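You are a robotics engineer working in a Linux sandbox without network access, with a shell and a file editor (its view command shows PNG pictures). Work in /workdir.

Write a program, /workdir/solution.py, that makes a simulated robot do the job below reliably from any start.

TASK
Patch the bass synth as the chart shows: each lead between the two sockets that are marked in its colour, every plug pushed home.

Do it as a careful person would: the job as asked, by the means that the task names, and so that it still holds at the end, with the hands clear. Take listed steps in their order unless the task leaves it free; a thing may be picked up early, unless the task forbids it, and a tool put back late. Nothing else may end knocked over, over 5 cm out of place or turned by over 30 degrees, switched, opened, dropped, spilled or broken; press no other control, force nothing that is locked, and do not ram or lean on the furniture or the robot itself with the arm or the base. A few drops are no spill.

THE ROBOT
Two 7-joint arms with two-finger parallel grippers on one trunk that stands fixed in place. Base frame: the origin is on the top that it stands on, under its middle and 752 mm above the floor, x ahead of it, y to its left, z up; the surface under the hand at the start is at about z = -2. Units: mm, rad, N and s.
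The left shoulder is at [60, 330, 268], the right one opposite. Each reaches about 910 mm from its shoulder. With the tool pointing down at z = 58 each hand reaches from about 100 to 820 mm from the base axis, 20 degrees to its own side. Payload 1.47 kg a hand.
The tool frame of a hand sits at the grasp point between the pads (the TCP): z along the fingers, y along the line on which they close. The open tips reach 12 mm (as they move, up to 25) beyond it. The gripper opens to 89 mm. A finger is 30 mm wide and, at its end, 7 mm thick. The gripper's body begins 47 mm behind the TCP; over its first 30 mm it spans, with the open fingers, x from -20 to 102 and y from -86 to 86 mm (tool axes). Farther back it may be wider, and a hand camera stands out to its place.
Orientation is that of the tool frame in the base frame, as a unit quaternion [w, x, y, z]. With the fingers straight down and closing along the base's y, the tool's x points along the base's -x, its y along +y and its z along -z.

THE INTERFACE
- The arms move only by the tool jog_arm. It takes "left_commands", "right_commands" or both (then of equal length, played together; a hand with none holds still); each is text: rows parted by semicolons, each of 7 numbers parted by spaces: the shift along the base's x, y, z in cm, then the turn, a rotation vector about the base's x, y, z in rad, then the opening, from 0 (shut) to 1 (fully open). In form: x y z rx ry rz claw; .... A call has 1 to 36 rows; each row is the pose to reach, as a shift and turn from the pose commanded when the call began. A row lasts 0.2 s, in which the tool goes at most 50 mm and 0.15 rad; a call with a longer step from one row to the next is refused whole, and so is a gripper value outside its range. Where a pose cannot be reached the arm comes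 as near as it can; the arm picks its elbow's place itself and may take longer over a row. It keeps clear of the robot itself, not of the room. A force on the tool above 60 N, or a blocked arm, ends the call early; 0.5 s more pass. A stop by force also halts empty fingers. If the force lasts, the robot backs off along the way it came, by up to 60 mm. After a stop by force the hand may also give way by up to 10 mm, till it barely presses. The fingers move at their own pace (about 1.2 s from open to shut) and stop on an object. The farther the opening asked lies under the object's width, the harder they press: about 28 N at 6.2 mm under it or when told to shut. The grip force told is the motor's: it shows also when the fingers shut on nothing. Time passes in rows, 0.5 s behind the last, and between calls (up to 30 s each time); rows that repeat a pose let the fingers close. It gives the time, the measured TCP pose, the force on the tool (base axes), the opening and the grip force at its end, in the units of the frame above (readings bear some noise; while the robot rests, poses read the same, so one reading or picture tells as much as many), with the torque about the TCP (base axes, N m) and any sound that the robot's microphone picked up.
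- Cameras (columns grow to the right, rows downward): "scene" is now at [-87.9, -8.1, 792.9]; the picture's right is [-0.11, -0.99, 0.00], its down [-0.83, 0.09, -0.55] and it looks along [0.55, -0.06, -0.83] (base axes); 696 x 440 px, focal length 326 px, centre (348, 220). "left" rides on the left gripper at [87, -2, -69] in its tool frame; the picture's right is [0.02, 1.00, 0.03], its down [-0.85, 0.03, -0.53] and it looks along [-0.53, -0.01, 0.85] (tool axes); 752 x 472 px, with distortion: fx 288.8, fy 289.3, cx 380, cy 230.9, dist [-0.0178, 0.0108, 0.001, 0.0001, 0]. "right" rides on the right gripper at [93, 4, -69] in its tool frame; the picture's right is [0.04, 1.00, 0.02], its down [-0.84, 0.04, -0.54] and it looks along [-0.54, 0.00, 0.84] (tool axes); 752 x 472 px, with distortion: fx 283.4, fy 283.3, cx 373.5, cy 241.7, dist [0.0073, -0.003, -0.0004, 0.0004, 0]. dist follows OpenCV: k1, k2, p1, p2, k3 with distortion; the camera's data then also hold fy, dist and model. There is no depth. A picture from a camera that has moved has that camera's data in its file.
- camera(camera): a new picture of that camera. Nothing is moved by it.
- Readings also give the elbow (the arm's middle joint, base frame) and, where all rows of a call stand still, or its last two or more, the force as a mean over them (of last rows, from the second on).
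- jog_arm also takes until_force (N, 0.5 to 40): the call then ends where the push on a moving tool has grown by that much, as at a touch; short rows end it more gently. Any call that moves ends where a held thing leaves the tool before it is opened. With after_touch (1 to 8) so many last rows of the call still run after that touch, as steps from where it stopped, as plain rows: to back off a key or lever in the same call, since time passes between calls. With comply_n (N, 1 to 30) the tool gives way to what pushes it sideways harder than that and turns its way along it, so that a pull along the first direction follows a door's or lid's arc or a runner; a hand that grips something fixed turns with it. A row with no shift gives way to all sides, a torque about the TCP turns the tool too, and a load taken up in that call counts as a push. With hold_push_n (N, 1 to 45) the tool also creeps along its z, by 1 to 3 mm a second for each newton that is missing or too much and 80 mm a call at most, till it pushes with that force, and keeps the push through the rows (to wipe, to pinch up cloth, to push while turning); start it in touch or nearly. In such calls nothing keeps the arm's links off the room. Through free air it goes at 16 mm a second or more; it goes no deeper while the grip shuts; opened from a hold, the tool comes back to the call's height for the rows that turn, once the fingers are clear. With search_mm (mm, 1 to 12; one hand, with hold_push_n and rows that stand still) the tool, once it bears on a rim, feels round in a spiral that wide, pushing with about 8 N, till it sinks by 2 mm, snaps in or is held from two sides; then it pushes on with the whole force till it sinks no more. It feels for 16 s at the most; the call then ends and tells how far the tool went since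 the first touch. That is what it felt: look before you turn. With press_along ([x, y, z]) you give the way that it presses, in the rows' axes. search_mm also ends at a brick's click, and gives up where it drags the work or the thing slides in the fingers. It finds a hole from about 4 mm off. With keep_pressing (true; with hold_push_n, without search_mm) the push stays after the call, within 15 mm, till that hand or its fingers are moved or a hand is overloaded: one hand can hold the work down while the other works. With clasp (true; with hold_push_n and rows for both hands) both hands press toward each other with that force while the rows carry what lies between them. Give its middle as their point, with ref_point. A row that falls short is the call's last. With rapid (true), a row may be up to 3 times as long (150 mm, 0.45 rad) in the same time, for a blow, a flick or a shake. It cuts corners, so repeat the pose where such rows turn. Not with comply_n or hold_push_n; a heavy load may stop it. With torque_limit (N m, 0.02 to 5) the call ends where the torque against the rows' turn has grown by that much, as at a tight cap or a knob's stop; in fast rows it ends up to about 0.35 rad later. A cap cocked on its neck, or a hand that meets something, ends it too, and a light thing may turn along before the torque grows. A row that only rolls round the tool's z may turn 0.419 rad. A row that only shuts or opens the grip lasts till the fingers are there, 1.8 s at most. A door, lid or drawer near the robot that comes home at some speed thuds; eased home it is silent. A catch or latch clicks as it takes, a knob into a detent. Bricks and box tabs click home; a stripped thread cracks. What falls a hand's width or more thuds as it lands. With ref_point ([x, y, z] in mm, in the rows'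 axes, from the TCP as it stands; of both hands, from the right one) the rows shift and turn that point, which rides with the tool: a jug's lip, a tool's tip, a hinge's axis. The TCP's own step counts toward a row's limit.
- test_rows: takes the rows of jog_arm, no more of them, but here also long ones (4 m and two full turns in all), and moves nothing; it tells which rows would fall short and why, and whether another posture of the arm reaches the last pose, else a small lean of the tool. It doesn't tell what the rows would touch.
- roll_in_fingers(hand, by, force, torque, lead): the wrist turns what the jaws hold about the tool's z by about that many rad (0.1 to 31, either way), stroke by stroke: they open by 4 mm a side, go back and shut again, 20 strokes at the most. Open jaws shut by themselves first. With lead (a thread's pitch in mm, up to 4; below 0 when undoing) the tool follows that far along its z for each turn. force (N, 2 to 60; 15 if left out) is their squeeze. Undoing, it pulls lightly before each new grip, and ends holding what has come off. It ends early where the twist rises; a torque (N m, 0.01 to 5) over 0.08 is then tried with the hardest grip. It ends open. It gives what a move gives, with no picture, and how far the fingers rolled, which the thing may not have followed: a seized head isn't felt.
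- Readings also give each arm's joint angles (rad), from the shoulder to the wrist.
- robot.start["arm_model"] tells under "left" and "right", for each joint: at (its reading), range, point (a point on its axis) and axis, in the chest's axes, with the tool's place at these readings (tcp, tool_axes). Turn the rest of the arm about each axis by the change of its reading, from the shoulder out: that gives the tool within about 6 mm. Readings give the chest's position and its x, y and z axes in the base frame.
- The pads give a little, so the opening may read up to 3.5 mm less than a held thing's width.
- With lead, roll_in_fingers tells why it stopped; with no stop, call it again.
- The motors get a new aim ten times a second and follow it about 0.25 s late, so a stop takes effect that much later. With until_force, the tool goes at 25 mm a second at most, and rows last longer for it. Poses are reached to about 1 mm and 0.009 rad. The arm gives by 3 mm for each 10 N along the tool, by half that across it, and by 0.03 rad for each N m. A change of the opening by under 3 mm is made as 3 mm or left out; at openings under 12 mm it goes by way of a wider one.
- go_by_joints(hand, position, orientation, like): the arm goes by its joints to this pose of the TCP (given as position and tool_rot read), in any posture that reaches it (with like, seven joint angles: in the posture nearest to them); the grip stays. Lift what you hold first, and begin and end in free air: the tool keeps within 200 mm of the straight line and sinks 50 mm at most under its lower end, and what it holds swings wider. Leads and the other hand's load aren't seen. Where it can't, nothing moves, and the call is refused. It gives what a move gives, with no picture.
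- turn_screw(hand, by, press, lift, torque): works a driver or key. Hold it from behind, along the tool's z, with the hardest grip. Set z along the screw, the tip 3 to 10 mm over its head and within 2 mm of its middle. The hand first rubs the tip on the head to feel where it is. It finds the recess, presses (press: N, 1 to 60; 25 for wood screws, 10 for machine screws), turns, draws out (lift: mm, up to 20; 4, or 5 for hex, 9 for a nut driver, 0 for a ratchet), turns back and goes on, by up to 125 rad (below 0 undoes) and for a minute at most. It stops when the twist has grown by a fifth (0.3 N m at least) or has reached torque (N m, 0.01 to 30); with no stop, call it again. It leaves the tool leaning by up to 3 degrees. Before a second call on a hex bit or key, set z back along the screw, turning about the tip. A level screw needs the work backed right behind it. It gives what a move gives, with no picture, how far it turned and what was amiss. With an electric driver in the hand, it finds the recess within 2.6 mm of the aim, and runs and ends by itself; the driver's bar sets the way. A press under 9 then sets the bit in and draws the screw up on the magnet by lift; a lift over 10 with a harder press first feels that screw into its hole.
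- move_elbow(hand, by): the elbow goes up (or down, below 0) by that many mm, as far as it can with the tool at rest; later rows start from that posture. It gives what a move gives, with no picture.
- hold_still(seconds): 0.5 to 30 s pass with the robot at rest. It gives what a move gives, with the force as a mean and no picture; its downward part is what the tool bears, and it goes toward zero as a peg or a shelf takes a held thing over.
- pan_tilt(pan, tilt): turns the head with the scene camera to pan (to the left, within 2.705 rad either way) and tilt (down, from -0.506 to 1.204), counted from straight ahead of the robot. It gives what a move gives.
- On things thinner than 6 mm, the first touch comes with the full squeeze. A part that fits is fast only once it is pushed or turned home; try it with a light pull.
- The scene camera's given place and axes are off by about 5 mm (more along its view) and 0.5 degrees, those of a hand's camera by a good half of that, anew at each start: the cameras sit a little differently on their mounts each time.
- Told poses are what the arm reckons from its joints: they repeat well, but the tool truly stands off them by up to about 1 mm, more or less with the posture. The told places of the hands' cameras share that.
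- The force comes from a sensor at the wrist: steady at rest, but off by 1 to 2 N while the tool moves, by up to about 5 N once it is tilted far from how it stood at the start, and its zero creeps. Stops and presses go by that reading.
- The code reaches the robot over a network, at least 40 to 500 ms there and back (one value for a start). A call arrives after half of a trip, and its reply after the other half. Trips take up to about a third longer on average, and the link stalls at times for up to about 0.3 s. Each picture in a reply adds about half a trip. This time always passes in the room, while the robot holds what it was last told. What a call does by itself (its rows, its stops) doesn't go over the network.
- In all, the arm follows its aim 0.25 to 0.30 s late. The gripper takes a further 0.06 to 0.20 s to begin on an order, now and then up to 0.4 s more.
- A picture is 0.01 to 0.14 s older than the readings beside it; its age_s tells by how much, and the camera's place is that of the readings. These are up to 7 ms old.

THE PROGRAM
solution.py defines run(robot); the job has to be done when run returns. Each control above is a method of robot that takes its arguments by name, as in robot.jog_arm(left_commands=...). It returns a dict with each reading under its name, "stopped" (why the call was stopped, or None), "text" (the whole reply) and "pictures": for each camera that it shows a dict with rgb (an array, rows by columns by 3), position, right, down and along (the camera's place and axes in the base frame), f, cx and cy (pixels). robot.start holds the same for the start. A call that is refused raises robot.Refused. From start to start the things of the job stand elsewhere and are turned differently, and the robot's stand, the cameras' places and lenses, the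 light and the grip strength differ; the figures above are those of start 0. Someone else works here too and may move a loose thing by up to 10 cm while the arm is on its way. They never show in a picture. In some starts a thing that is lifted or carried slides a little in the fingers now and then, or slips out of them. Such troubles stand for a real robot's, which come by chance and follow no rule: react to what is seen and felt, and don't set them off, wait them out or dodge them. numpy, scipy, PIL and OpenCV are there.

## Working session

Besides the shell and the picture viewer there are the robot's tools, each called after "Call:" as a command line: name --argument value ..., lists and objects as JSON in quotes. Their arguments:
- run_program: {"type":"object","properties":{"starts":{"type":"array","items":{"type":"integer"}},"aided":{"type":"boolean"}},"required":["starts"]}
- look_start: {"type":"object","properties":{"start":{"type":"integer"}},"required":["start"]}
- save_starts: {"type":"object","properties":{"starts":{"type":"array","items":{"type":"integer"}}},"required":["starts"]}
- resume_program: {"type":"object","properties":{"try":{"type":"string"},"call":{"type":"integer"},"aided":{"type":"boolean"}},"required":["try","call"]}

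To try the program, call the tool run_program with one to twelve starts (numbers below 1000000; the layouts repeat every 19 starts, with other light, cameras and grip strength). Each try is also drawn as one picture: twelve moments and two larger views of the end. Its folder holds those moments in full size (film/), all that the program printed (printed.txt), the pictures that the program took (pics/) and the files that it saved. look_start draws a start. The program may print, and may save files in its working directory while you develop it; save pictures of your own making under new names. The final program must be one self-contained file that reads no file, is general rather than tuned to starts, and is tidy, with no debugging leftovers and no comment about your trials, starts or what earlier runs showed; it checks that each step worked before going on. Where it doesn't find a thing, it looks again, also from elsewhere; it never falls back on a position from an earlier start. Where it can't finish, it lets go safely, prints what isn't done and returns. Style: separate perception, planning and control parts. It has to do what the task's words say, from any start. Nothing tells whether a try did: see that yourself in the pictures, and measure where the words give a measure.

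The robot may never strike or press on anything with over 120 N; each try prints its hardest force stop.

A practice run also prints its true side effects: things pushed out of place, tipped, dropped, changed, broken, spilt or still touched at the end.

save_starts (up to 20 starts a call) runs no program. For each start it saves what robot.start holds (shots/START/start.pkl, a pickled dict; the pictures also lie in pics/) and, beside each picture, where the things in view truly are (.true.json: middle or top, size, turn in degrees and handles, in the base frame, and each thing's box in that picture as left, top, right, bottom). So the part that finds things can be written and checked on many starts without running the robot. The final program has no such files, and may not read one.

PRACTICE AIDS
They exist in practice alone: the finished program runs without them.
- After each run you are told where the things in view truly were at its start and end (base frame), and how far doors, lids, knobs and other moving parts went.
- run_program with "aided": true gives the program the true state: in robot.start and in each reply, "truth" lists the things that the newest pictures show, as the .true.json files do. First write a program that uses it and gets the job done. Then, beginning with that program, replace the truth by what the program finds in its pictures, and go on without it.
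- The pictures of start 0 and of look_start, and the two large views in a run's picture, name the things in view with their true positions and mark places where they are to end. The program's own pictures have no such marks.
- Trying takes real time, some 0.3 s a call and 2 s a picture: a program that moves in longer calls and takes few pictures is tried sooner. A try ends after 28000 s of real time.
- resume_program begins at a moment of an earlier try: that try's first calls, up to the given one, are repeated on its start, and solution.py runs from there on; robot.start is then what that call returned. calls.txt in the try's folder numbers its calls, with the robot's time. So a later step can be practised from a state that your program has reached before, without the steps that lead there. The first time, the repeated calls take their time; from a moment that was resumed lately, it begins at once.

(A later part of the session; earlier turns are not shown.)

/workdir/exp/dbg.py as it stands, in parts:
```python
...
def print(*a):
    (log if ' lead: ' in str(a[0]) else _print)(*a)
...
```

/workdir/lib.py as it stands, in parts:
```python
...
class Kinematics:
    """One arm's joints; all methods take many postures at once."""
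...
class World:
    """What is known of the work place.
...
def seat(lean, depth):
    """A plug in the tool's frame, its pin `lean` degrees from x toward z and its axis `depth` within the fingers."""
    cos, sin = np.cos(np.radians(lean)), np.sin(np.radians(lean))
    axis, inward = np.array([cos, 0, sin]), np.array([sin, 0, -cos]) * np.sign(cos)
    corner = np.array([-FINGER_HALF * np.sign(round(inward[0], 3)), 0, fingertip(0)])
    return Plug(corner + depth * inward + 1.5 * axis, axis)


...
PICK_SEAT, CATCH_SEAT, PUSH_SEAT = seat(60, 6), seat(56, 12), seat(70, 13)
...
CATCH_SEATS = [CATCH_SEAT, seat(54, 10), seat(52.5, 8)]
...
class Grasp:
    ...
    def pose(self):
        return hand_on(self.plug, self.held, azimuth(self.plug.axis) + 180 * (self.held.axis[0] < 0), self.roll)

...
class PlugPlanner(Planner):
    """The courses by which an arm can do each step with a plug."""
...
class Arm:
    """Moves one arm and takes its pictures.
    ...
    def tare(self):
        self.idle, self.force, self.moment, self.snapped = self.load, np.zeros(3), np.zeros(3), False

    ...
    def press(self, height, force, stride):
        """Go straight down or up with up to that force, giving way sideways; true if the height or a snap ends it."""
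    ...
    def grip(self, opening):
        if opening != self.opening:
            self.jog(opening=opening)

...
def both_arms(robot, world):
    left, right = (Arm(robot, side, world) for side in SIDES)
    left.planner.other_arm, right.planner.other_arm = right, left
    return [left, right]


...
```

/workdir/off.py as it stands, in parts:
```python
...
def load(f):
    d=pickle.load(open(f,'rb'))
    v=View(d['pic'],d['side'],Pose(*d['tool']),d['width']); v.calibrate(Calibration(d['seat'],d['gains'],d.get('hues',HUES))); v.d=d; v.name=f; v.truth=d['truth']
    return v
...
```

```bash
cd /workdir && cat off.py; cat src/40_survey.py | sed -n 1,88p; grep -n "^class World" -A75 lib.py
```

```text
import pickle,glob,sys,time,subprocess
import os
if not os.environ.get('NOBUILD'): subprocess.run('sh build.sh',shell=True)
from lib import *
from tl import tile
np.set_printoptions(suppress=True, precision=1, linewidth=200)
def load(f):
    d=pickle.load(open(f,'rb'))
    v=View(d['pic'],d['side'],Pose(*d['tool']),d['width']); v.calibrate(Calibration(d['seat'],d['gains'],d.get('hues',HUES))); v.d=d; v.name=f; v.truth=d['truth']
    return v
def world_of(v):
    d=v.d
    w=World(d['table'],d['synth'] and Synth(*d['synth']),d['chart'] and Chart(Pose(*d['chart'][:2]),*d['chart'][2:]),set(d['filled']))
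    return w
def start_of(k): return pickle.load(open(f'shots/{k}/start.pkl','rb'))
class Fake:
    class Refused(Exception): pass
    def __init__(s,k): s.start=start_of(k)
import json
def true_plugs(truth,scale=None):
    out=[]
    for t in truth or []:
        if 'plug' in t['name']:
            s=scale or t['size'][2]/70
            a=heading(t['yaw']-90.) if t.get('tilt',0)>80 else -Z
            out.append((t['name'].split()[0],Plug(np.array(t['centre'])-9*s*a,a),t.get('tilt',0)))
    return out
def start_truth(k): return json.load(open(f'shots/{k}/pics/000_scene.true.json'))['things']
def run_views(d,pat='*'):
    fs=sorted(glob.glob(f'{d}/v*.pkl')); cal={}; w=None
    for f in fs:
        if 'view_' in f: continue
        x=pickle.load(open(f,'rb'))
        cal.setdefault(x['side'],Calibration(x['seat'],x['gains']))
        if w is None: w=world_of(load(f))
        if len(cal)==2: break
    vs=[load(f) for f in sorted(glob.glob(f'{d}/v{pat}.pkl'))]
    vs=[v for v in vs if v.side in cal]
    for v in vs: v.calibrate(cal[v.side])
    return vs,w
def draw(v,plugs,s=1,col=(255,0,255),im=None):
    im=v.rgb.copy() if im is None else im
    for p in plugs:
        n=unit(np.cross(p.axis,p.centre-v.camera.p))
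        P=p.centre+s*np.array([t*p.axis+l*n for t,l in ((14,0),(44,0),(14,0),(14,7),(-14,7),(-26,0),(-14,-7),(14,-7),(14,0))])
        cv2.polylines(im,[(v.pixel(P)*16).round().astype(np.int32)],False,col,1,cv2.LINE_AA,4)
    return im
def crop(im,px,r=40,z=3):
    x,y=np.round(px).astype(int); im=np.pad(im,((r,r),(r,r),(0,0))); x=np.clip(x,0,im.shape[1]-2*r); y=np.clip(y,0,im.shape[0]-2*r)
    return cv2.resize(im[y:y+2*r,x:x+2*r],None,fx=z,fy=z,interpolation=cv2.INTER_CUBIC)
def grey(l): return np.repeat((np.clip(l,0,1)*255).astype(np.uint8)[...,None],3,2)
def worlds():
    import os
    if os.path.exists('v/worlds.pkl'): D=pickle.load(open('v/worlds.pkl','rb'))
    else:
        D={}
        for d in sorted(glob.glob('runs/01[12]_*')):
            f=sorted(glob.glob(d+'/v*_run.pkl'))
            if f:
                x=pickle.load(open(f[0],'rb')); D[int(d.split('start')[1])]={k:x[k] for k in ('table','synth','chart','filled')}
        pickle.dump(D,open('v/worlds.pkl','wb'))
    class V: pass
    out={}
    for k in sorted(D):
        v=V(); v.d=D[k]; out[k]=world_of(v)
    return out
def fake_arms(k,w):
    arms=both_arms(Fake(k),w)
    for a in arms:
        pose=Pose(np.array([320.,480*a.sign,340]),attitude(0,0))
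        q,ok=a.kinematics.solve([pose]*6,np.array(a.kinematics.seeds(pose,(0,))))
        a.q,a.pose=q[ok][0],pose
    return arms


class Survey:
    """Finds the synth, reads the chart and calibrates the hand cameras."""

    # Distance, facing (for the left hand; mirrored for the right) and tilt of the views of the panel.
    PANEL_VIEWS = [(200, -130, 35), (190, 165, -10), (310, 95, -12), (210, 80, 30), (310, 20, 30)]

    def __init__(self, robot, arms, world):
        self.robot, self.arms, self.world = robot, arms, world

    def run(self):
        """Fill in what is known of the world; gives the look of the panel."""
        self.world.synth = self.spot_synth()
        for _ in range(2):
            with suppress(Setback):
                return self.measure()
        return self.measure()

    def measure(self):
        world = self.world
        near, far = sorted(self.arms, key=lambda arm: -arm.sign * world.synth.origin[1])
        if far.pose.p[1] * far.sign < 300:
            far.park()
        chart_views = self.view_chart(near)
        far.parked = False
        far.park()
        panel_views = self.view_panel(near)
        near.park()
        panel_views += self.view_panel(far)
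        sightings = (find_synth(view, world.synth.origin[2]) for view in panel_views)
        world.synth = next(filter(None, sightings), world.synth)
        world.synth, calibrations = fit_survey(panel_views, world.synth)
        world.table = world.synth.origin[2] - CASE_HEIGHT * world.scale
        for arm in self.arms:
            arm.calibration = calibrations[arm.side]
        for view in chart_views:
            view.calibrate(near.calibration)
        world.chart = read_chart(chart_views) or world.chart
        for colour in world.chart.patch:
            world.loose[colour] = np.concatenate([lead_points(view, colour, world.synth) for view in panel_views])
        return PanelPrint(panel_views, world.synth)

    def spot_synth(self):
        z = self.world.table + CASE_HEIGHT
        pictures = self.robot.start["pictures"]
        views = [View(pictures[arm.side], arm.side, arm.pose) for arm in self.arms] + [View(pictures["scene"])]
        for view in views:
            if synth := find_synth(view, z):
                return synth
        for pan in (0.0, 0.35, -0.35):
            self.robot.pan_tilt(pan=pan, tilt=0.9)
            for arm in self.arms:
                arm.move(arm.pose.shifted([0, 60 * arm.sign, 25]))
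            scene = View(self.robot.camera(camera="scene")["pictures"]["scene"])
            for view in [scene] + [arm.look() for arm in self.arms]:
                if synth := find_synth(view, z):
                    return synth
        raise Setback("the synth was not found")

    def view_chart(self, arm):
        """Look behind the synth until two pictures agree on the chart."""
        behind = self.world.synth.point([-270, 0], 25)
        views = []
        for sideways, facing, distance in ((0, 175, 300), (0, 155, 320), (-1, 170, 360), (1, 170, 360), (-1, 150, 400)):
            target = behind * [1, 0.5, 1] + 90 * sideways * arm.sign * Y
            facings = -arm.sign * (facing - np.array([0, 8, 16]))
            try:
                arm.travel(arm.planner.viewpoints(target, [distance], facings, [58, 50]))
            except Setback:
                continue
            views.append(arm.look())
            self.world.chart = read_chart(views)
            if self.world.chart:
                return views
        raise Setback("the chart could not be read")

    def view_panel(self, arm):
        views = []
        for distance, facing, tilt in self.PANEL_VIEWS:
            facings = arm.sign * (facing + np.array([0, -15, 15, -30, 30]))
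            try:
                arm.travel(arm.planner.viewpoints(self.world.synth.origin, [distance, distance + 30], facings,
                                                  [tilt, tilt + 12, tilt - 12]))
            except Setback:
                continue
            views.append(arm.look())
        return views
912:class World:
913-    """What is known of the work place.
914-
915-    `filled` are the sockets with a plug in them, `home` or not; `hanging` is where a lead hangs from a hand;
916-    `loose` has points of each lead that still lies on the table.
917-    """
918-    table: float
919-    synth: Synth = None
920-    chart: Chart = None
921-    filled: set = field(default_factory=set)
922-    home: set = field(default_factory=set)
923-    hanging: np.ndarray = None
924-    loose: dict = field(default_factory=dict)
925-
926-    @property
927-    def scale(self):
928-        return self.synth.scale
929-
930-    def vacate(self, socket):
931-        self.filled.discard(socket)
932-        self.home.discard(socket)
933-
934-    def tether(self, socket):
935-        """Where the cord ties the plug for that socket once its other plug is in, and how far it reaches."""
936-        partner = self.chart.partner(socket)
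937-        return (self.synth.upright(partner, 40).centre, 0.78 * CORD * self.scale) if partner in self.filled else None
938-
939-    def floor(self, points):
940-        """Height of the table or the panel, whichever lies under the points."""
941-        return np.where(self.synth.outside(points) < 0, self.synth.origin[2], self.table)
942-
943-    def distance(self, points):
944-        """Distance from the synth, its knobs, the plugs standing in it and the chart."""
945-        synth, scale = self.synth, self.scale
946-        local = synth.frame.to_local(points)
947-        outside = synth.outside(points)
948-        cheeks = np.maximum(outside, scale * (CASE_HALF - CHEEK_WIDTH) - abs(local[..., 1]))
949-        least = np.minimum(corner_distance(outside, local[..., 2] + 5),
950-                           corner_distance(cheeks, local[..., 2] - scale * CHEEK_RISE))
951-        plugs = SOCKET_VU[[SOCKETS.index(name) for name in self.filled]]
952-        for places, radius, height in ((KNOB_VU, KNOB_RADIUS + 3, KNOB_HEIGHT + 3),
953-                                       (plugs, BARREL_RADIUS, BARREL + SLEEVE)):
954-            if len(places):
955-                level = cKDTree(places * scale).query(local[..., :2])[0] - radius * scale
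956-                least = np.minimum(least, corner_distance(level, local[..., 2] - height * scale))
957-        if self.chart is not None:
958-            least = np.minimum(least, self.chart.distance(points) - 5 - 7 * ramp(points[..., 2], 80, 200))
959-        return least
960-
961-    def room(self, pose, socket=None):
962-        """The clearance of a hand that works down among the things, on the plug in that socket if one is named."""
963-        points = pose.to_base(HAND_SURFACE)
964-        others = replace(self, filled=self.filled - {socket})
965-        return min(others.distance(points).min(), points[:, 2].min() - self.table + 5)
966-
967-    def headroom(self, points):
968-        """Distance from all that a hand in passing keeps clear of, arching cords included."""
969-        least = np.minimum(self.distance(points), points[..., 2] - self.table - 30)
970-        for socket in self.filled:
971-            least = np.minimum(least, norm(points - self.synth.upright(socket, 0).centre) - self.scale * CORD / 2)
972-        return least
973-
974-    def clear_of_cords(self, pose, direction=Z):
975-        """The first pose along the direction from which the hand can pass freely."""
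976-        lifts = np.outer(np.arange(0, 300, 10), direction)
977-        clear = self.headroom(pose.to_base(HAND_OUTLINE) + lifts[:, None]).min(1) > 10
978-        return pose.shifted(lifts[clear.argmax() if clear.any() else -1])
979-
980-
981-@dataclass
982-class Course:
983-    """Poses that an arm can pass through in a row, with its postures at the two ends."""
984-    poses: list
985-    first: np.ndarray
986-    last: np.ndarray
987-    cost: float
```

```bash
cd /workdir && grep -l "arm_model" exp/*.py; cat exp/e0.py; grep -h "push_home\|take_hold\|gap_under" runs/030_start3004/log.txt | cut -c1-200 | head -48; cat shots/8/pics/000_scene.true.json | python3 -c "
import json,sys
print(json.load(sys.stdin)['things'][1])"
```

```text
#140 337.1 l take_hold<push_home [603.0, -50.9, 98.3] F [0.0, 0.0, -0.3] w 20.8   
   pic v0141_take_hold 337.1
   > gap_under  [1 0] = 11.32
#142 338.6 l grip<take_hold<push_home [603.1, -51.4, 98.7] F [0.2, -1.2, 0.2] w 13.2   
#143 339.6 l press<push_home [603.1, -51.7, 98.7] F [-1.6, 0.2, 4.3] w 12.9   
#144 340.6 l press<push_home [603.4, -51.9, 97.9] F [-1.7, 0.7, 7.7] w 12.9   
#145 341.5 l press<push_home [603.4, -52.3, 96.7] F [-2.1, 1.5, 10.2] w 12.9   
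#146 342.5 l press<push_home [603.3, -52.1, 93.1] F [-0.4, 0.5, 9.7] w 12.9   
#147 343.5 l press<push_home [603.4, -52.2, 89.3] F [-0.5, 0.2, 9.6] w 12.9   
#148 344.5 l press<push_home [603.2, -51.9, 87.3] F [-0.8, 0.8, 10.8] w 12.9   ['heard: snap']
#149 345.4 l press<push_home [603.2, -52.1, 87.2] F [-3.5, 3.0, 15.9] w 12.9   
#150 346.6 l push_home [603.2, -52.0, 87.2] F [-0.1, -0.5, 0.1] w 12.9   
#151 347.8 l grip<let_go<push_home [603.2, -52.0, 87.1] F [-0.3, 0.2, -0.4] w 20.8   
#213 438.8 r take_hold<push_home [599.1, 24.2, 98.8] F [-0.2, 0.9, 0.1] w 20.8   
   pic v0214_take_hold 438.8
   > gap_under  [1 2] = 11.41
#215 440.1 r grip<take_hold<push_home [599.3, 23.4, 98.5] F [0.0, 0.3, 0.0] w 12.9   
#216 441.0 r press<push_home [599.4, 23.5, 98.5] F [-2.2, -1.0, 4.4] w 12.9   
#217 442.0 r press<push_home [599.5, 23.3, 97.8] F [-2.1, -0.4, 7.3] w 12.9   
#218 443.0 r press<push_home [599.4, 23.2, 96.6] F [-1.8, -0.7, 9.6] w 12.9   
#219 444.0 r press<push_home [599.5, 23.2, 93.0] F [-1.8, -0.8, 10.2] w 12.9   
#220 444.9 r press<push_home [599.6, 23.1, 90.2] F [-0.7, 0.0, 10.6] w 12.9   
#221 445.9 r press<push_home [599.5, 23.0, 87.5] F [-0.9, -0.5, 11.6] w 12.9   ['heard: snap']
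#222 446.9 r press<push_home [599.6, 22.9, 87.5] F [-3.5, -1.3, 15.9] w 12.9   
#223 448.1 r push_home [599.6, 22.8, 87.5] F [0.1, 0.8, 0.5] w 12.9   
#224 449.3 r grip<let_go<push_home [599.5, 22.8, 88.5] F [-0.5, 1.1, -0.2] w 20.8   
#322 725.8 r take_hold<push_home [600.9, -14.1, 98.7] F [0.4, 1.1, -0.6] w 20.8   
   pic v0323_take_hold 725.8
   > gap_under  [1 1] = 11.44
#324 727.1 r grip<take_hold<push_home [601.2, -14.2, 98.7] F [0.6, 1.0, -0.7] w 12.9   
#325 728.1 r press<push_home [601.2, -14.1, 98.7] F [-1.7, -0.3, 3.9] w 12.9   
#326 729.1 r press<push_home [601.5, -14.1, 97.9] F [-1.7, -1.0, 7.4] w 12.9   
#327 730.1 r press<push_home [601.3, -14.1, 96.8] F [-1.6, 0.1, 10.0] w 12.9   
#328 731.0 r press<push_home [601.5, -14.5, 92.5] F [-1.0, 0.2, 9.4] w 12.9   
#329 732.0 r press<push_home [601.4, -14.5, 89.9] F [0.4, 0.5, 9.7] w 12.9   
#330 733.0 r press<push_home [601.3, -14.5, 87.5] F [-0.6, -0.3, 12.1] w 12.9   ['heard: snap']
#331 734.0 r press<push_home [601.5, -14.4, 87.4] F [-2.7, -1.9, 16.4] w 12.9   
#332 735.2 r push_home [601.5, -14.5, 87.3] F [0.9, 1.0, -0.1] w 12.9   
#333 736.4 r grip<let_go<push_home [601.5, -14.4, 87.2] F [0.5, 1.4, -0.6] w 20.8   
#355 789.6 l take_hold<push_home [546.2, -18.1, 98.9] F [-0.2, -0.1, -0.2] w 20.8   
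   pic v0356_take_hold 789.6
   > gap_under  [0 1] = 11.63
#357 790.9 l grip<take_hold<push_home [546.3, -18.1, 98.9] F [-0.5, -0.6, -0.2] w 13.2   
#358 791.9 l press<push_home [546.4, -18.2, 98.9] F [-1.4, -0.2, 3.7] w 13.2   
#359 792.9 l press<push_home [546.6, -18.6, 98.8] F [-3.9, 1.4, 9.4] w 13.2   
#360 793.8 l press<push_home [546.4, -18.5, 98.2] F [-4.0, 1.7, 12.7] w 13.2   
#361 794.8 l press<push_home [546.2, -18.4, 94.1] F [-1.4, -0.2, 11.1] w 13.2   
#362 795.8 l press<push_home [546.2, -18.2, 91.0] F [-1.5, 1.0, 11.5] w 13.2   
{'name': 'red jack plug', 'centre': [420.0, -290.0, 6.0], 'size': [13.0, 13.0, 67.0], 'yaw': -101.0, 'tilt': 90, 'foot_top_z': [-3.0, 16.0], 'box': [478, 255, 483, 274]}
```

```bash
cd /workdir && cat > t52.py <<'E'
import glob,re,numpy as np
R=[]
for f in sorted(glob.glob('runs/0[123]*/log.txt')):
    seq=[]
    for l in open(f):
        if ' press<push_home' in l and ' F [' in l:
            p,F=[eval(x) for x in re.findall(r'\[[-\d., ]+\]',l)[:2]]; seq.append((p[2],F[2],'snap' in l))
        elif seq:
            k=[i for i,s in enumerate(seq) if s[2]]
            if k and k[0]>0: k=k[0]; R.append((seq[k-1][0]-seq[-1][0],seq[k][0]-seq[-1][0],seq[k-1][1],seq[k][1],seq[-1][1],len(seq),len(seq)-k-1,seq[0][0]-seq[-1][0],f[5:-8]))
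            seq=[]
A=np.array([r[:8] for r in R]); np.set_printoptions(suppress=True,precision=1,linewidth=200)
print(len(A)); print('before-snap dz, at-snap dz, F before, F at, F end, n, n after, travel'); print(np.percentile(A,[0,1,5,25,50,75,95,99,100],axis=0))
for r in R:
    if r[2]>15: print(np.array(r[:8]),r[8])
E
python3 t52.py | head -70
cat > exp/e15.py <<'E'

def run(robot):
    import pickle
    st=dict(robot.start); print([k for k in st if k not in('pictures','text')][:40] if 'arm_model' not in st else 'has model')
    def blue():
        r=robot.camera(camera='left'); return [t['centre'] for t in r.get('truth',[]) if t['name']=='blue jack plug']
    Kinematics.__init__=lambda *a:None; PlugPlanner.__init__=lambda *a:None
    robot.start.setdefault('arm_model',{'left':None,'right':None})
    arm=both_arms(robot,World(0.))[0]; arm.opening=arm.width; _j=Arm.jog
    def jog(s,*a,**k):
        r=_j(s,*a,**k); print(s.pose.p,s.force.round(1),s.width,s.snapped,blue()); return r
    Arm.jog=jog
    arm.tare(); arm.grip(0)
    arm.press(arm.pose.p[2]-11.3-3,32,3.5); print('then')
    if arm.snapped: arm.press(arm.pose.p[2]-3,19,3.5)
    print('firmer'); arm.press(arm.pose.p[2]-3,32,3.5); print('off')
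    arm.jog(arm.pose,step=8,rest=1); arm.grip(22)
E
cat lib.py exp/e15.py > solution.py; python3 -m py_compile solution.py
```

```text
627
before-snap dz, at-snap dz, F before, F at, F end, n, n after, travel
[[ 1.3  0.   3.4  2.  -1.7  5.   1.   5.2]
 [ 1.5  0.   4.1  4.6  7.6  6.   1.   9.4]
 [ 1.8  0.   4.7  5.3 15.   6.   1.  10.3]
 [ 2.5  0.   7.3  8.1 16.7  7.   1.  11.3]
 [ 3.5  0.2 10.8 11.7 18.2  8.   2.  12.1]
 [ 4.6  1.  16.  16.8 20.2  9.   2.  13. ]
 [ 7.6  3.6 19.3 20.9 29.2 10.   4.  15.9]
 [10.3  5.1 21.7 22.9 31.8 11.   6.7 19.3]
 [14.5  6.7 40.9 24.5 50.6 16.  11.  21.1]]
[ 5.8  1.8 16.7 16.7 26.9  8.   2.  15.4] 016_start0
[ 5.1  0.  17.7 17.9 27.3  6.   1.  12.5] 016_start0
[ 5.5  0.2 17.  16.6 28.9  8.   2.  15.8] 016_start0
[ 3.7  0.  17.3 18.7 26.1  8.   1.  17.8] 016_start11
[ 8.   3.6 16.  19.1 50.6 15.  11.  15. ] 016_start11
[ 9.6  0.3 23.2 15.  28.8 10.   3.  19.8] 016_start11
[ 9.5  4.5 19.1 18.8 31.2 10.   5.  16.8] 016_start11
[ 9.5  0.1 22.  12.2 29.8  8.   2.  19.5] 016_start11
[ 4.1  0.  20.7 23.9 29.3  8.   1.  17.7] 016_start11
[ 1.9  0.1 19.2 24.3 33.2  8.   1.  17.9] 016_start11
[ 9.8  1.  21.8 14.4 28.5  8.   2.  18.9] 016_start11
[ 4.9  0.5 20.5 21.8 31.7  9.   2.  17.6] 016_start11
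[14.5  6.  16.3 10.4 21.8  7.   3.  16.1] 016_start2
[ 6.5  2.2 16.1 17.4 30.5  6.   1.  16. ] 016_start4
[ 6.3  4.2 15.4 18.4 29.2 11.   5.  17.4] 016_start4
[ 5.5  0.7 18.3 19.6 31.7  7.   2.  13.3] 016_start4
[ 5.1  1.1 40.9  2.  42.6 10.   4.   6.4] 016_start8
[ 3.2  0.1 16.6 16.2 27.8  9.   2.  13.3] 017_start196
[ 3.6  0.5 15.9 15.7 28.1  9.   2.  13.4] 017_start196
[ 2.3  0.1 16.6 19.6 25.9  9.   1.  13.6] 017_start199
[ 2.6  0.  17.2 19.9 25.5 10.   1.  15.9] 017_start199
[ 3.1  0.1 17.8 18.2 24.1  9.   1.  12.3] 017_start199
[ 1.7  0.  16.9 21.7 27.8  9.   1.  12.9] 017_start199
[ 1.9  0.  18.  19.9 25.8 10.   1.  13.2] 017_start199
[ 1.7  0.  15.9 16.5 24.5  9.   1.  14.8] 017_start199
[ 3.1  0.  18.2 19.1 25.1 10.   1.  13.4] 017_start199
[ 4.6  1.6 16.4 16.8 27.   8.   2.  12.4] 017_start199
[ 4.1  0.8 16.9 18.  26.   9.   2.  12.6] 017_start199
[ 3.1  0.1 15.7 17.  29.5 10.   2.  16.4] 017_start199
[ 4.7  0.4 18.7 18.5 27.3 10.   2.  12.4] 017_start202
[ 3.8  0.6 17.7 19.8 30.6 10.   2.  14.5] 017_start202
[ 4.6  0.  16.6 16.6 24.8 10.   2.  12.9] 017_start202
[ 1.7  0.  16.  18.6 26.1  8.   1.  10.7] 017_start206
[ 2.1  0.1 18.  20.7 24.9  9.   1.  12.1] 017_start208
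[ 3.9  0.1 16.7 17.3 28.7  9.   2.  13.3] 017_start208
[ 3.9  0.2 18.  18.2 27.3 10.   2.  13.7] 017_start208
[ 1.9  0.  17.3 21.6 26.5  9.   1.  13.1] 017_start208
[ 5.1  1.7 18.7 18.3 27.9  9.   2.  13.2] 017_start208
[ 5.6  1.3 17.8 17.8 25.5 10.   2.  12.5] 017_start208
[ 3.3  0.3 17.2 17.1 32.3  8.   2.  12.7] 017_start208
[ 2.6  0.  20.3 22.8 27.  11.   1.  13.8] 017_start208
[ 1.9  0.1 17.3 22.2 29.2  9.   1.  13.2] 017_start208
[ 1.9  0.  15.1 17.4 18.5  9.   1.  13.3] 018_start386
[ 3.3  0.8 16.5 16.7 18.6 10.   2.  12.9] 018_start386
[ 1.3  0.  15.8 19.8 17.9 10.   1.  12.5] 018_start386
[ 1.8  0.  16.6 19.9 19.5  9.   1.  12.8] 018_start386
[10.3  0.4 21.1  9.6 19.3  7.   2.  11.7] 018_start388
[ 4.9  1.3 15.2 16.3 18.2  9.   2.  12. ] 018_start389
[ 3.9  0.4 15.9 15.9 17.9  9.   2.  12.2] 018_start389
[ 2.3  0.  15.3 17.  17.4  9.   1.  12.9] 018_start389
[ 4.5  1.4 15.5 15.9 19.1  9.   2.  13.5] 018_start389
[10.6  1.1 19.8 12.4 15.2  9.   2.  12.4] 018_start389
[ 4.9  1.3 16.2 15.9 16.6  8.   2.  12. ] 018_start391
[ 4.6  1.4 17.5 17.7 19.1 10.   2.  11.6] 018_start391
[ 3.2  0.1 17.6 17.5 19.6  9.   1.  11.8] 018_start391
[ 2.3  0.  17.9 21.2 17.9  8.   1.  10.9] 018_start391
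[ 1.8  0.  16.  19.5 18.6  8.   1.  10.8] 018_start391
[ 1.8  0.  16.5 19.6 19.6  9.   1.  11.9] 018_start391
[ 2.5  0.  16.6 20.7 19.5  9.   1.  11.2] 018_start391Exception ignored on flushing sys.stdout:
BrokenPipeError: [Errno 32] Broken pipe
```

Call:
resume_program --try "038_start5024" --call 613 --aided true

```text
start 5024: the program ran to its end; ended at 1300 s after 32 calls; force stops 0; side effects: synth orange lead is still touched; picture: runs/039_start5024/film.png
truly, at the start (base frame, mm): red patch lead middle [549.0, -287.0, 3.0]; red jack plug middle [420.0, -290.0, 6.0], turned -101.0 degrees; red jack plug middle [428.0, -249.0, 6.0], turned -102.0 degrees; yellow patch lead middle [575.0, -89.0, 3.0]; yellow jack plug middle [447.0, -98.0, 6.0], turned -98.0 degrees; yellow jack plug middle [453.0, -57.0, 6.0], turned -100.0 degrees; green patch lead middle [543.0, -166.0, 3.0]; green jack plug middle [416.0, -186.0, 6.0], turned -93.0 degrees; green jack plug middle [419.0, -144.0, 6.0], turned -95.0 degrees; blue patch lead middle [368.0, 547.0, 2.0]; blue jack plug middle [373.0, 419.0, 6.0], turned -9.0 degrees; blue jack plug middle [331.0, 425.0, 6.0], turned -12.0 degrees; orange patch lead middle [417.0, 537.0, 5.0]; orange jack plug middle [452.0, 414.0, 6.0], turned 4.0 degrees; orange jack plug middle [412.0, 411.0, 6.0], turned 4.0 degrees; purple patch lead middle [622.0, 493.0, 3.0]
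truly, at the end (base frame, mm): red patch lead middle [549.0, -287.0, 3.0]; red jack plug middle [420.0, -290.0, 6.0], turned -101.0 degrees; red jack plug middle [428.0, -249.0, 6.0], turned -102.0 degrees; yellow patch lead middle [527.0, 43.0, 180.0]; yellow jack plug middle [512.0, 106.0, 64.0], turned -64.0 degrees; yellow jack plug middle [501.0, 30.0, 64.0], turned 52.0 degrees; green patch lead middle [542.0, 128.0, 160.0]; green jack plug middle [457.0, 114.0, 64.0], turned 31.0 degrees; green jack plug middle [523.0, 182.0, 64.0], turned -66.0 degrees; blue patch lead middle [507.0, 272.0, 183.0]; blue jack plug middle [534.0, 258.0, 64.0], turned -85.0 degrees; blue jack plug middle [473.0, 228.0, 66.0], turned -57.0 degrees; orange patch lead middle [474.0, 221.0, 98.0]; orange jack plug middle [528.0, 220.0, 64.0], turned -97.0 degrees; orange jack plug middle [468.0, 190.0, 64.0], turned 8.0 degrees; purple patch lead middle [506.0, 126.0, 117.0]
has model
[461.3 231.6 100.8] [-0.2  0.  -0.2] 13.7 False [[534.0, 258.0, 64.0], [474.0, 229.0, 75.0]]
[461.4 231.5  99.4] [-2.3  0.7  4.8] 13.7 False [[534.0, 258.0, 64.0], [474.0, 229.0, 74.0]]
[461.2 231.6  98.5] [-4.5  0.8  8.8] 13.7 False [[534.0, 258.0, 64.0], [473.0, 229.0, 73.0]]
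[460.9 231.6  95.4] [-1.6 -0.5  7.5] 13.3 False [[534.0, 258.0, 64.0], [473.0, 228.0, 70.0]]
[460.8 231.7  92.5] [-1.8 -0.3  8.8] 13.3 False [[534.0, 258.0, 64.0], [473.0, 228.0, 67.0]]
[460.8 231.5  91.2] [-1.5  1.9 17.2] 13.3 False [[534.0, 258.0, 64.0], [473.0, 228.0, 66.0]]
[460.6 231.5  90.3] [-3.9  2.7 32.1] 13.3 True [[534.0, 258.0, 64.0], [473.0, 228.0, 65.0]]
then
[460.7 231.7  91.4] [ 4.2 -3.1  6.4] 13.3 True [[534.0, 258.0, 64.0], [473.0, 228.0, 66.0]]
[460.8 231.5  91.1] [ 0.2  1.  16.8] 13.3 True [[534.0, 258.0, 64.0], [473.0, 228.0, 66.0]]
[460.5 231.6  91. ] [-1.8  0.6 21.5] 13.3 True [[534.0, 258.0, 64.0], [473.0, 228.0, 65.0]]
firmer
[460.5 231.5  89.9] [-5.6  2.3 41.8] 13.3 True [[534.0, 258.0, 64.0], [473.0, 228.0, 64.0]]
[460.4 231.6  90.7] [ 2.  -1.2 18.1] 13.3 True [[534.0, 258.0, 64.0], [473.0, 228.0, 65.0]]
[460.4 231.5  90.2] [-1.   1.1 29.3] 13.3 True [[534.0, 258.0, 64.0], [473.0, 228.0, 65.0]]
[460.6 231.7  90.1] [-1.  -0.4 32. ] 13.3 True [[534.0, 258.0, 64.0], [473.0, 228.0, 65.0]]
off
[460.5 231.5  91.3] [-1.7  1.2 11.1] 13.3 True [[534.0, 258.0, 64.0], [473.0, 228.0, 66.0]]
[460.3 231.1  92. ] [-0.1 -1.1  1.8] 22.0 True [[534.0, 258.0, 64.0], [473.0, 228.0, 66.0]]
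```

```bash
cd /workdir && cp lib_037.py solution.py; cat > t53.py <<'E'
import glob,re,numpy as np
np.set_printoptions(suppress=True,precision=2,linewidth=200)
R=[];G=[];S=[]
for f in sorted(glob.glob('runs/0[123]*/log.txt')):
    last=None; snap=False; L=open(f).read().split('\n')
    for i,l in enumerate(L):
        if 'push_home' in l and ' F [' in l:
            p,F=[eval(x) for x in re.findall(r'\[[-\d., ]+\]',l)[:2]]; w=float(re.search(r' w ([\d.]+)',l)[1])
            if ' press<push_home' in l: last=(p[2],F[2],w); snap|='snap' in l
            elif last:
                (R if last[2]>11.5 else S).append((p[2]-last[0],F[2],last[1],snap,last[2],f[5:-8],l[:5])); last=None
                for k in range(i,min(i+7,len(L))):
                    if '> gap_under' in L[k] and snap: G.append((float(L[k].split('=')[1]),L[k-1][-5:],f[5:-8])); break
                snap=False
A=np.array([r[:3] for r in R if r[3]]); print(len(A),'spring dz, F relaxed, F end'); print(np.percentile(A,[0,1,5,50,95,99,100],axis=0))
print([(round(r[0],1),)+r[1:] for r in R if r[0]>.35 or r[1]>3.5])
print('shoulder',[(round(r[0],1),)+r[1:] for r in S])
import collections
D=collections.defaultdict(list)
for g,q,f in G: D[f].append(g)
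for f in D: print(f,D[f])
E
python3 t53.py; NOBUILD=1 python3 - <<'E'
from lib import *
for lean in (70,66,62,59):
    h=seat(lean,13); print(lean, round((np.array([15,0,24.5])-h.centre)@h.axis,1))
for h in [PICK_SEAT]+CATCH_SEATS: print(round((np.array([15,0,24.5])-h.centre)@h.axis,1))
E
sed -n 1222,1258p lib.py
```

```text
70 8.8
66 10.7
62 12.6
59 14.0
13.5
15.3
16.1
16.8
    def _at_socket(self, held, socket, way_in, margin=2.0, asides=range(-90, 61, 6)):
        """Through the poses `way_in(pose, swivel)` to the pose in which the plug stands in the socket.

        The hand may be swivelled while it is high up, where its wrist would else be at the end of its range.
        """
        synth, options = self.world.synth, []
        for aside in asides:
            facing = synth.yaw + 180 + self.sign * aside
            pose = hand_on(synth.upright(socket, DETENT), held, facing)
            pushed = hand_on(synth.upright(socket, 0), PUSH_SEAT, facing)
            room = min(self.world.room(pose, socket), self.world.room(pushed, socket))
            for swivel in (0, 20, 40) if room > margin else ():
                cost = abs(aside) / 25 + 2 * ramp(room, 7, 2) + swivel / 30
                options.append((way_in(pose, self.sign * swivel) + [pose], cost, facing))
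        return self.courses(options)

    def catches(self, spot, socket):
        """Past two viewpoints to a plug that hangs at the spot, and on with it to the socket."""
        def way_in(pose, swivel):
            turned, catch = (hand_on(Plug(spot, -Z), CATCH_SEAT, azimuth(behind(pose)) + swivel - self.sign * aside)
                             for aside in (15, 0))
            views = [view.shifted(110 * behind(view) + 70 * Z + self.sign * aside * view.R[:, 1])
                     for view, aside in ((turned, 40), (catch, -30))]
            return views + [catch] + way_to(pose, swivel)

        return self._at_socket(CATCH_SEAT, socket, way_in, margin=3.5, asides=range(-42, 31, 6))

    def insertions(self, held, socket):
        """Down to the socket, best with the hand turned away from where the cord arches."""
        synth, partner = self.world.synth, self.world.chart.partner(socket)
        courses = self._at_socket(held, socket, way_to)
        if partner in self.world.filled:
            arch = azimuth(synth.socket(partner) - synth.socket(socket))
            for course in courses:
                course.cost += 4 * ramp(abs(wrap(course.detail - arch)), 85, 40)
        return courses
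Traceback (most recent call last):
  File "/workdir/t53.py", line 13, in <module>
    if '> gap_under' in L[k] and snap: G.append((float(L[k].split('=')[1]),L[k-1][-5:],f[5:-8])); break
                                                 ~~~~~^^^^^^^^^^^^^^^^^^^^
ValueError: could not convert string to float: ' None'
```

```bash
cd /workdir && sed -i "s/float(L\[k\].split('=')\[1\])/L[k].split('=')[1].strip()/" t53.py && sed -i "s/print(f,D\[f\])/print(f,*D[f])/" t53.py && python3 t53.py | cut -c1-2500
```

```text
606 spring dz, F relaxed, F end
[[-0.3  -1.7  -1.7 ]
 [-0.1  -1.    5.82]
 [-0.1  -0.5  15.  ]
 [ 0.    0.4  18.2 ]
 [ 0.1   2.3  29.2 ]
 [ 0.1   3.4  31.8 ]
 [ 0.5   4.9  50.6 ]]
[(0.0, 4.2, 31.7, True, 13.3, '016_start11', '#1155'), (0.6, 1.1, 53.1, False, 13.3, '016_start11', '#1209'), (0.5, 2.7, 31.5, False, 13.6, '016_start8', '#618 '), (0.5, 4.0, 42.6, True, 13.6, '016_start8', '#635 '), (0.4, 1.8, 53.2, False, 13.6, '016_start8', '#732 '), (0.6, 1.4, 53.6, False, 13.6, '016_start8', '#802 '), (0.0, 4.9, 5.4, True, 13.2, '017_start198', '#1053'), (1.2, 2.9, 51.9, False, 13.5, '017_start198', '#1095'), (0.0, 3.8, 35.0, False, 14.8, '017_start202', '#269 '), (0.0, 3.7, 18.8, True, 14.8, '025_start12', '#775 '), (1.5, 2.0, 30.4, False, 14.0, '031_start3011', '#1152')]
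shoulder [(0.0, 0.1, 14.8, True, 6.8, '018_start381', '#593 '), (0.0, 0.1, 19.1, True, 7.2, '018_start381', '#662 '), (0.0, 0.4, 17.9, True, 8.5, '018_start386', '#576 '), (0.0, -0.5, 17.7, True, 7.6, '018_start386', '#621 '), (0.1, 0.6, 17.9, True, 8.0, '018_start387', '#609 '), (0.0, 1.0, 18.4, True, 8.0, '018_start387', '#657 '), (0.0, 0.7, 16.5, True, 7.6, '018_start388', '#571 '), (0.0, 0.3, 19.3, True, 6.8, '018_start388', '#616 '), (0.1, -0.8, 15.2, True, 7.2, '018_start389', '#604 '), (0.0, 1.0, 18.0, True, 7.2, '018_start389', '#652 '), (0.0, 0.0, 18.5, True, 6.8, '018_start391', '#574 '), (0.0, -0.4, 19.5, True, 6.0, '018_start391', '#620 '), (0.0, 0.6, 18.0, True, 8.5, '018_start392', '#576 '), (0.1, 1.6, 18.7, True, 8.1, '018_start392', '#621 '), (0.0, -0.2, 20.1, True, 6.0, '018_start393', '#580 '), (0.0, 1.1, 18.8, True, 6.5, '018_start393', '#626 '), (0.0, 0.4, 15.6, True, 7.6, '018_start398', '#562 '), (0.0, 1.0, 18.4, True, 7.6, '018_start398', '#607 '), (0.0, 0.1, 19.2, True, 6.7, '025_start0', '#671 '), (0.0, 0.9, 20.7, True, 7.5, '025_start0', '#1104'), (0.0, 0.0, 20.7, True, 7.5, '031_start3011', '#1169')]
016_start0 0.03 0.47 0.60
016_start11 0.19 None 0.35 0.11 0.58 0.65 0.41 0.11 0.20 0.47
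016_start2 0.40 0.61 0.59 0.39 0.51 0.71 0.45 0.26 -0.04 0.71
016_start4 0.18 -0.32 0.03 0.98 0.37
016_start5 0.63 0.54 0.45 0.50 0.39 0.01 0.66 0.44 0.22 0.21 0.84
016_start8 0.81 0.68 0.81 0.25 0.21 1.00 2.71 0.75
017_start191 0.50 0.43 0.59 0.53 0.57 0.35 0.35 0.35 0.74 0.16 0.89 1.10
017_start196 0.34 0.60 0.71 0.79 0.70 0.63 0.60 0.77
017_start198 0.09 -0.19 0.65 -0.13 -0.31 4.26 0.00 -0.30 0.99
017_start199 0.45 0.58 0.39 0.41 0.46 0.73 0.31 0.11 0.65 0.75
017_start202 0.70 4.63 0.30 0.15 0.74 0.70 0.10 0.68 0.56 0.26 0.49
017_start203 0.73 0.51 0.61 0.90 0.77 0.25 0.55 0.73 0.41 0.15 0.52 0.49
017_start205 0.24 0.49 0.45 0.28 0.59 -1.92 0.29 0.29 0.50 0.35 0.58 0.29
017_start206 0.11 0.21 -0.06 0.78 0.55 0.26 0.49 0.14 0.25 0.05 0.31 0.45
017_start207 0.50 0.71 0.34 0.32 0.54 0.80 0.48 0.34 0.53 0.37 0.97 0.62
017_start208 0.56 0.57 0.72 0.95 0.23 0.25 0.43 0.45 0.62 0.31 0.40
```

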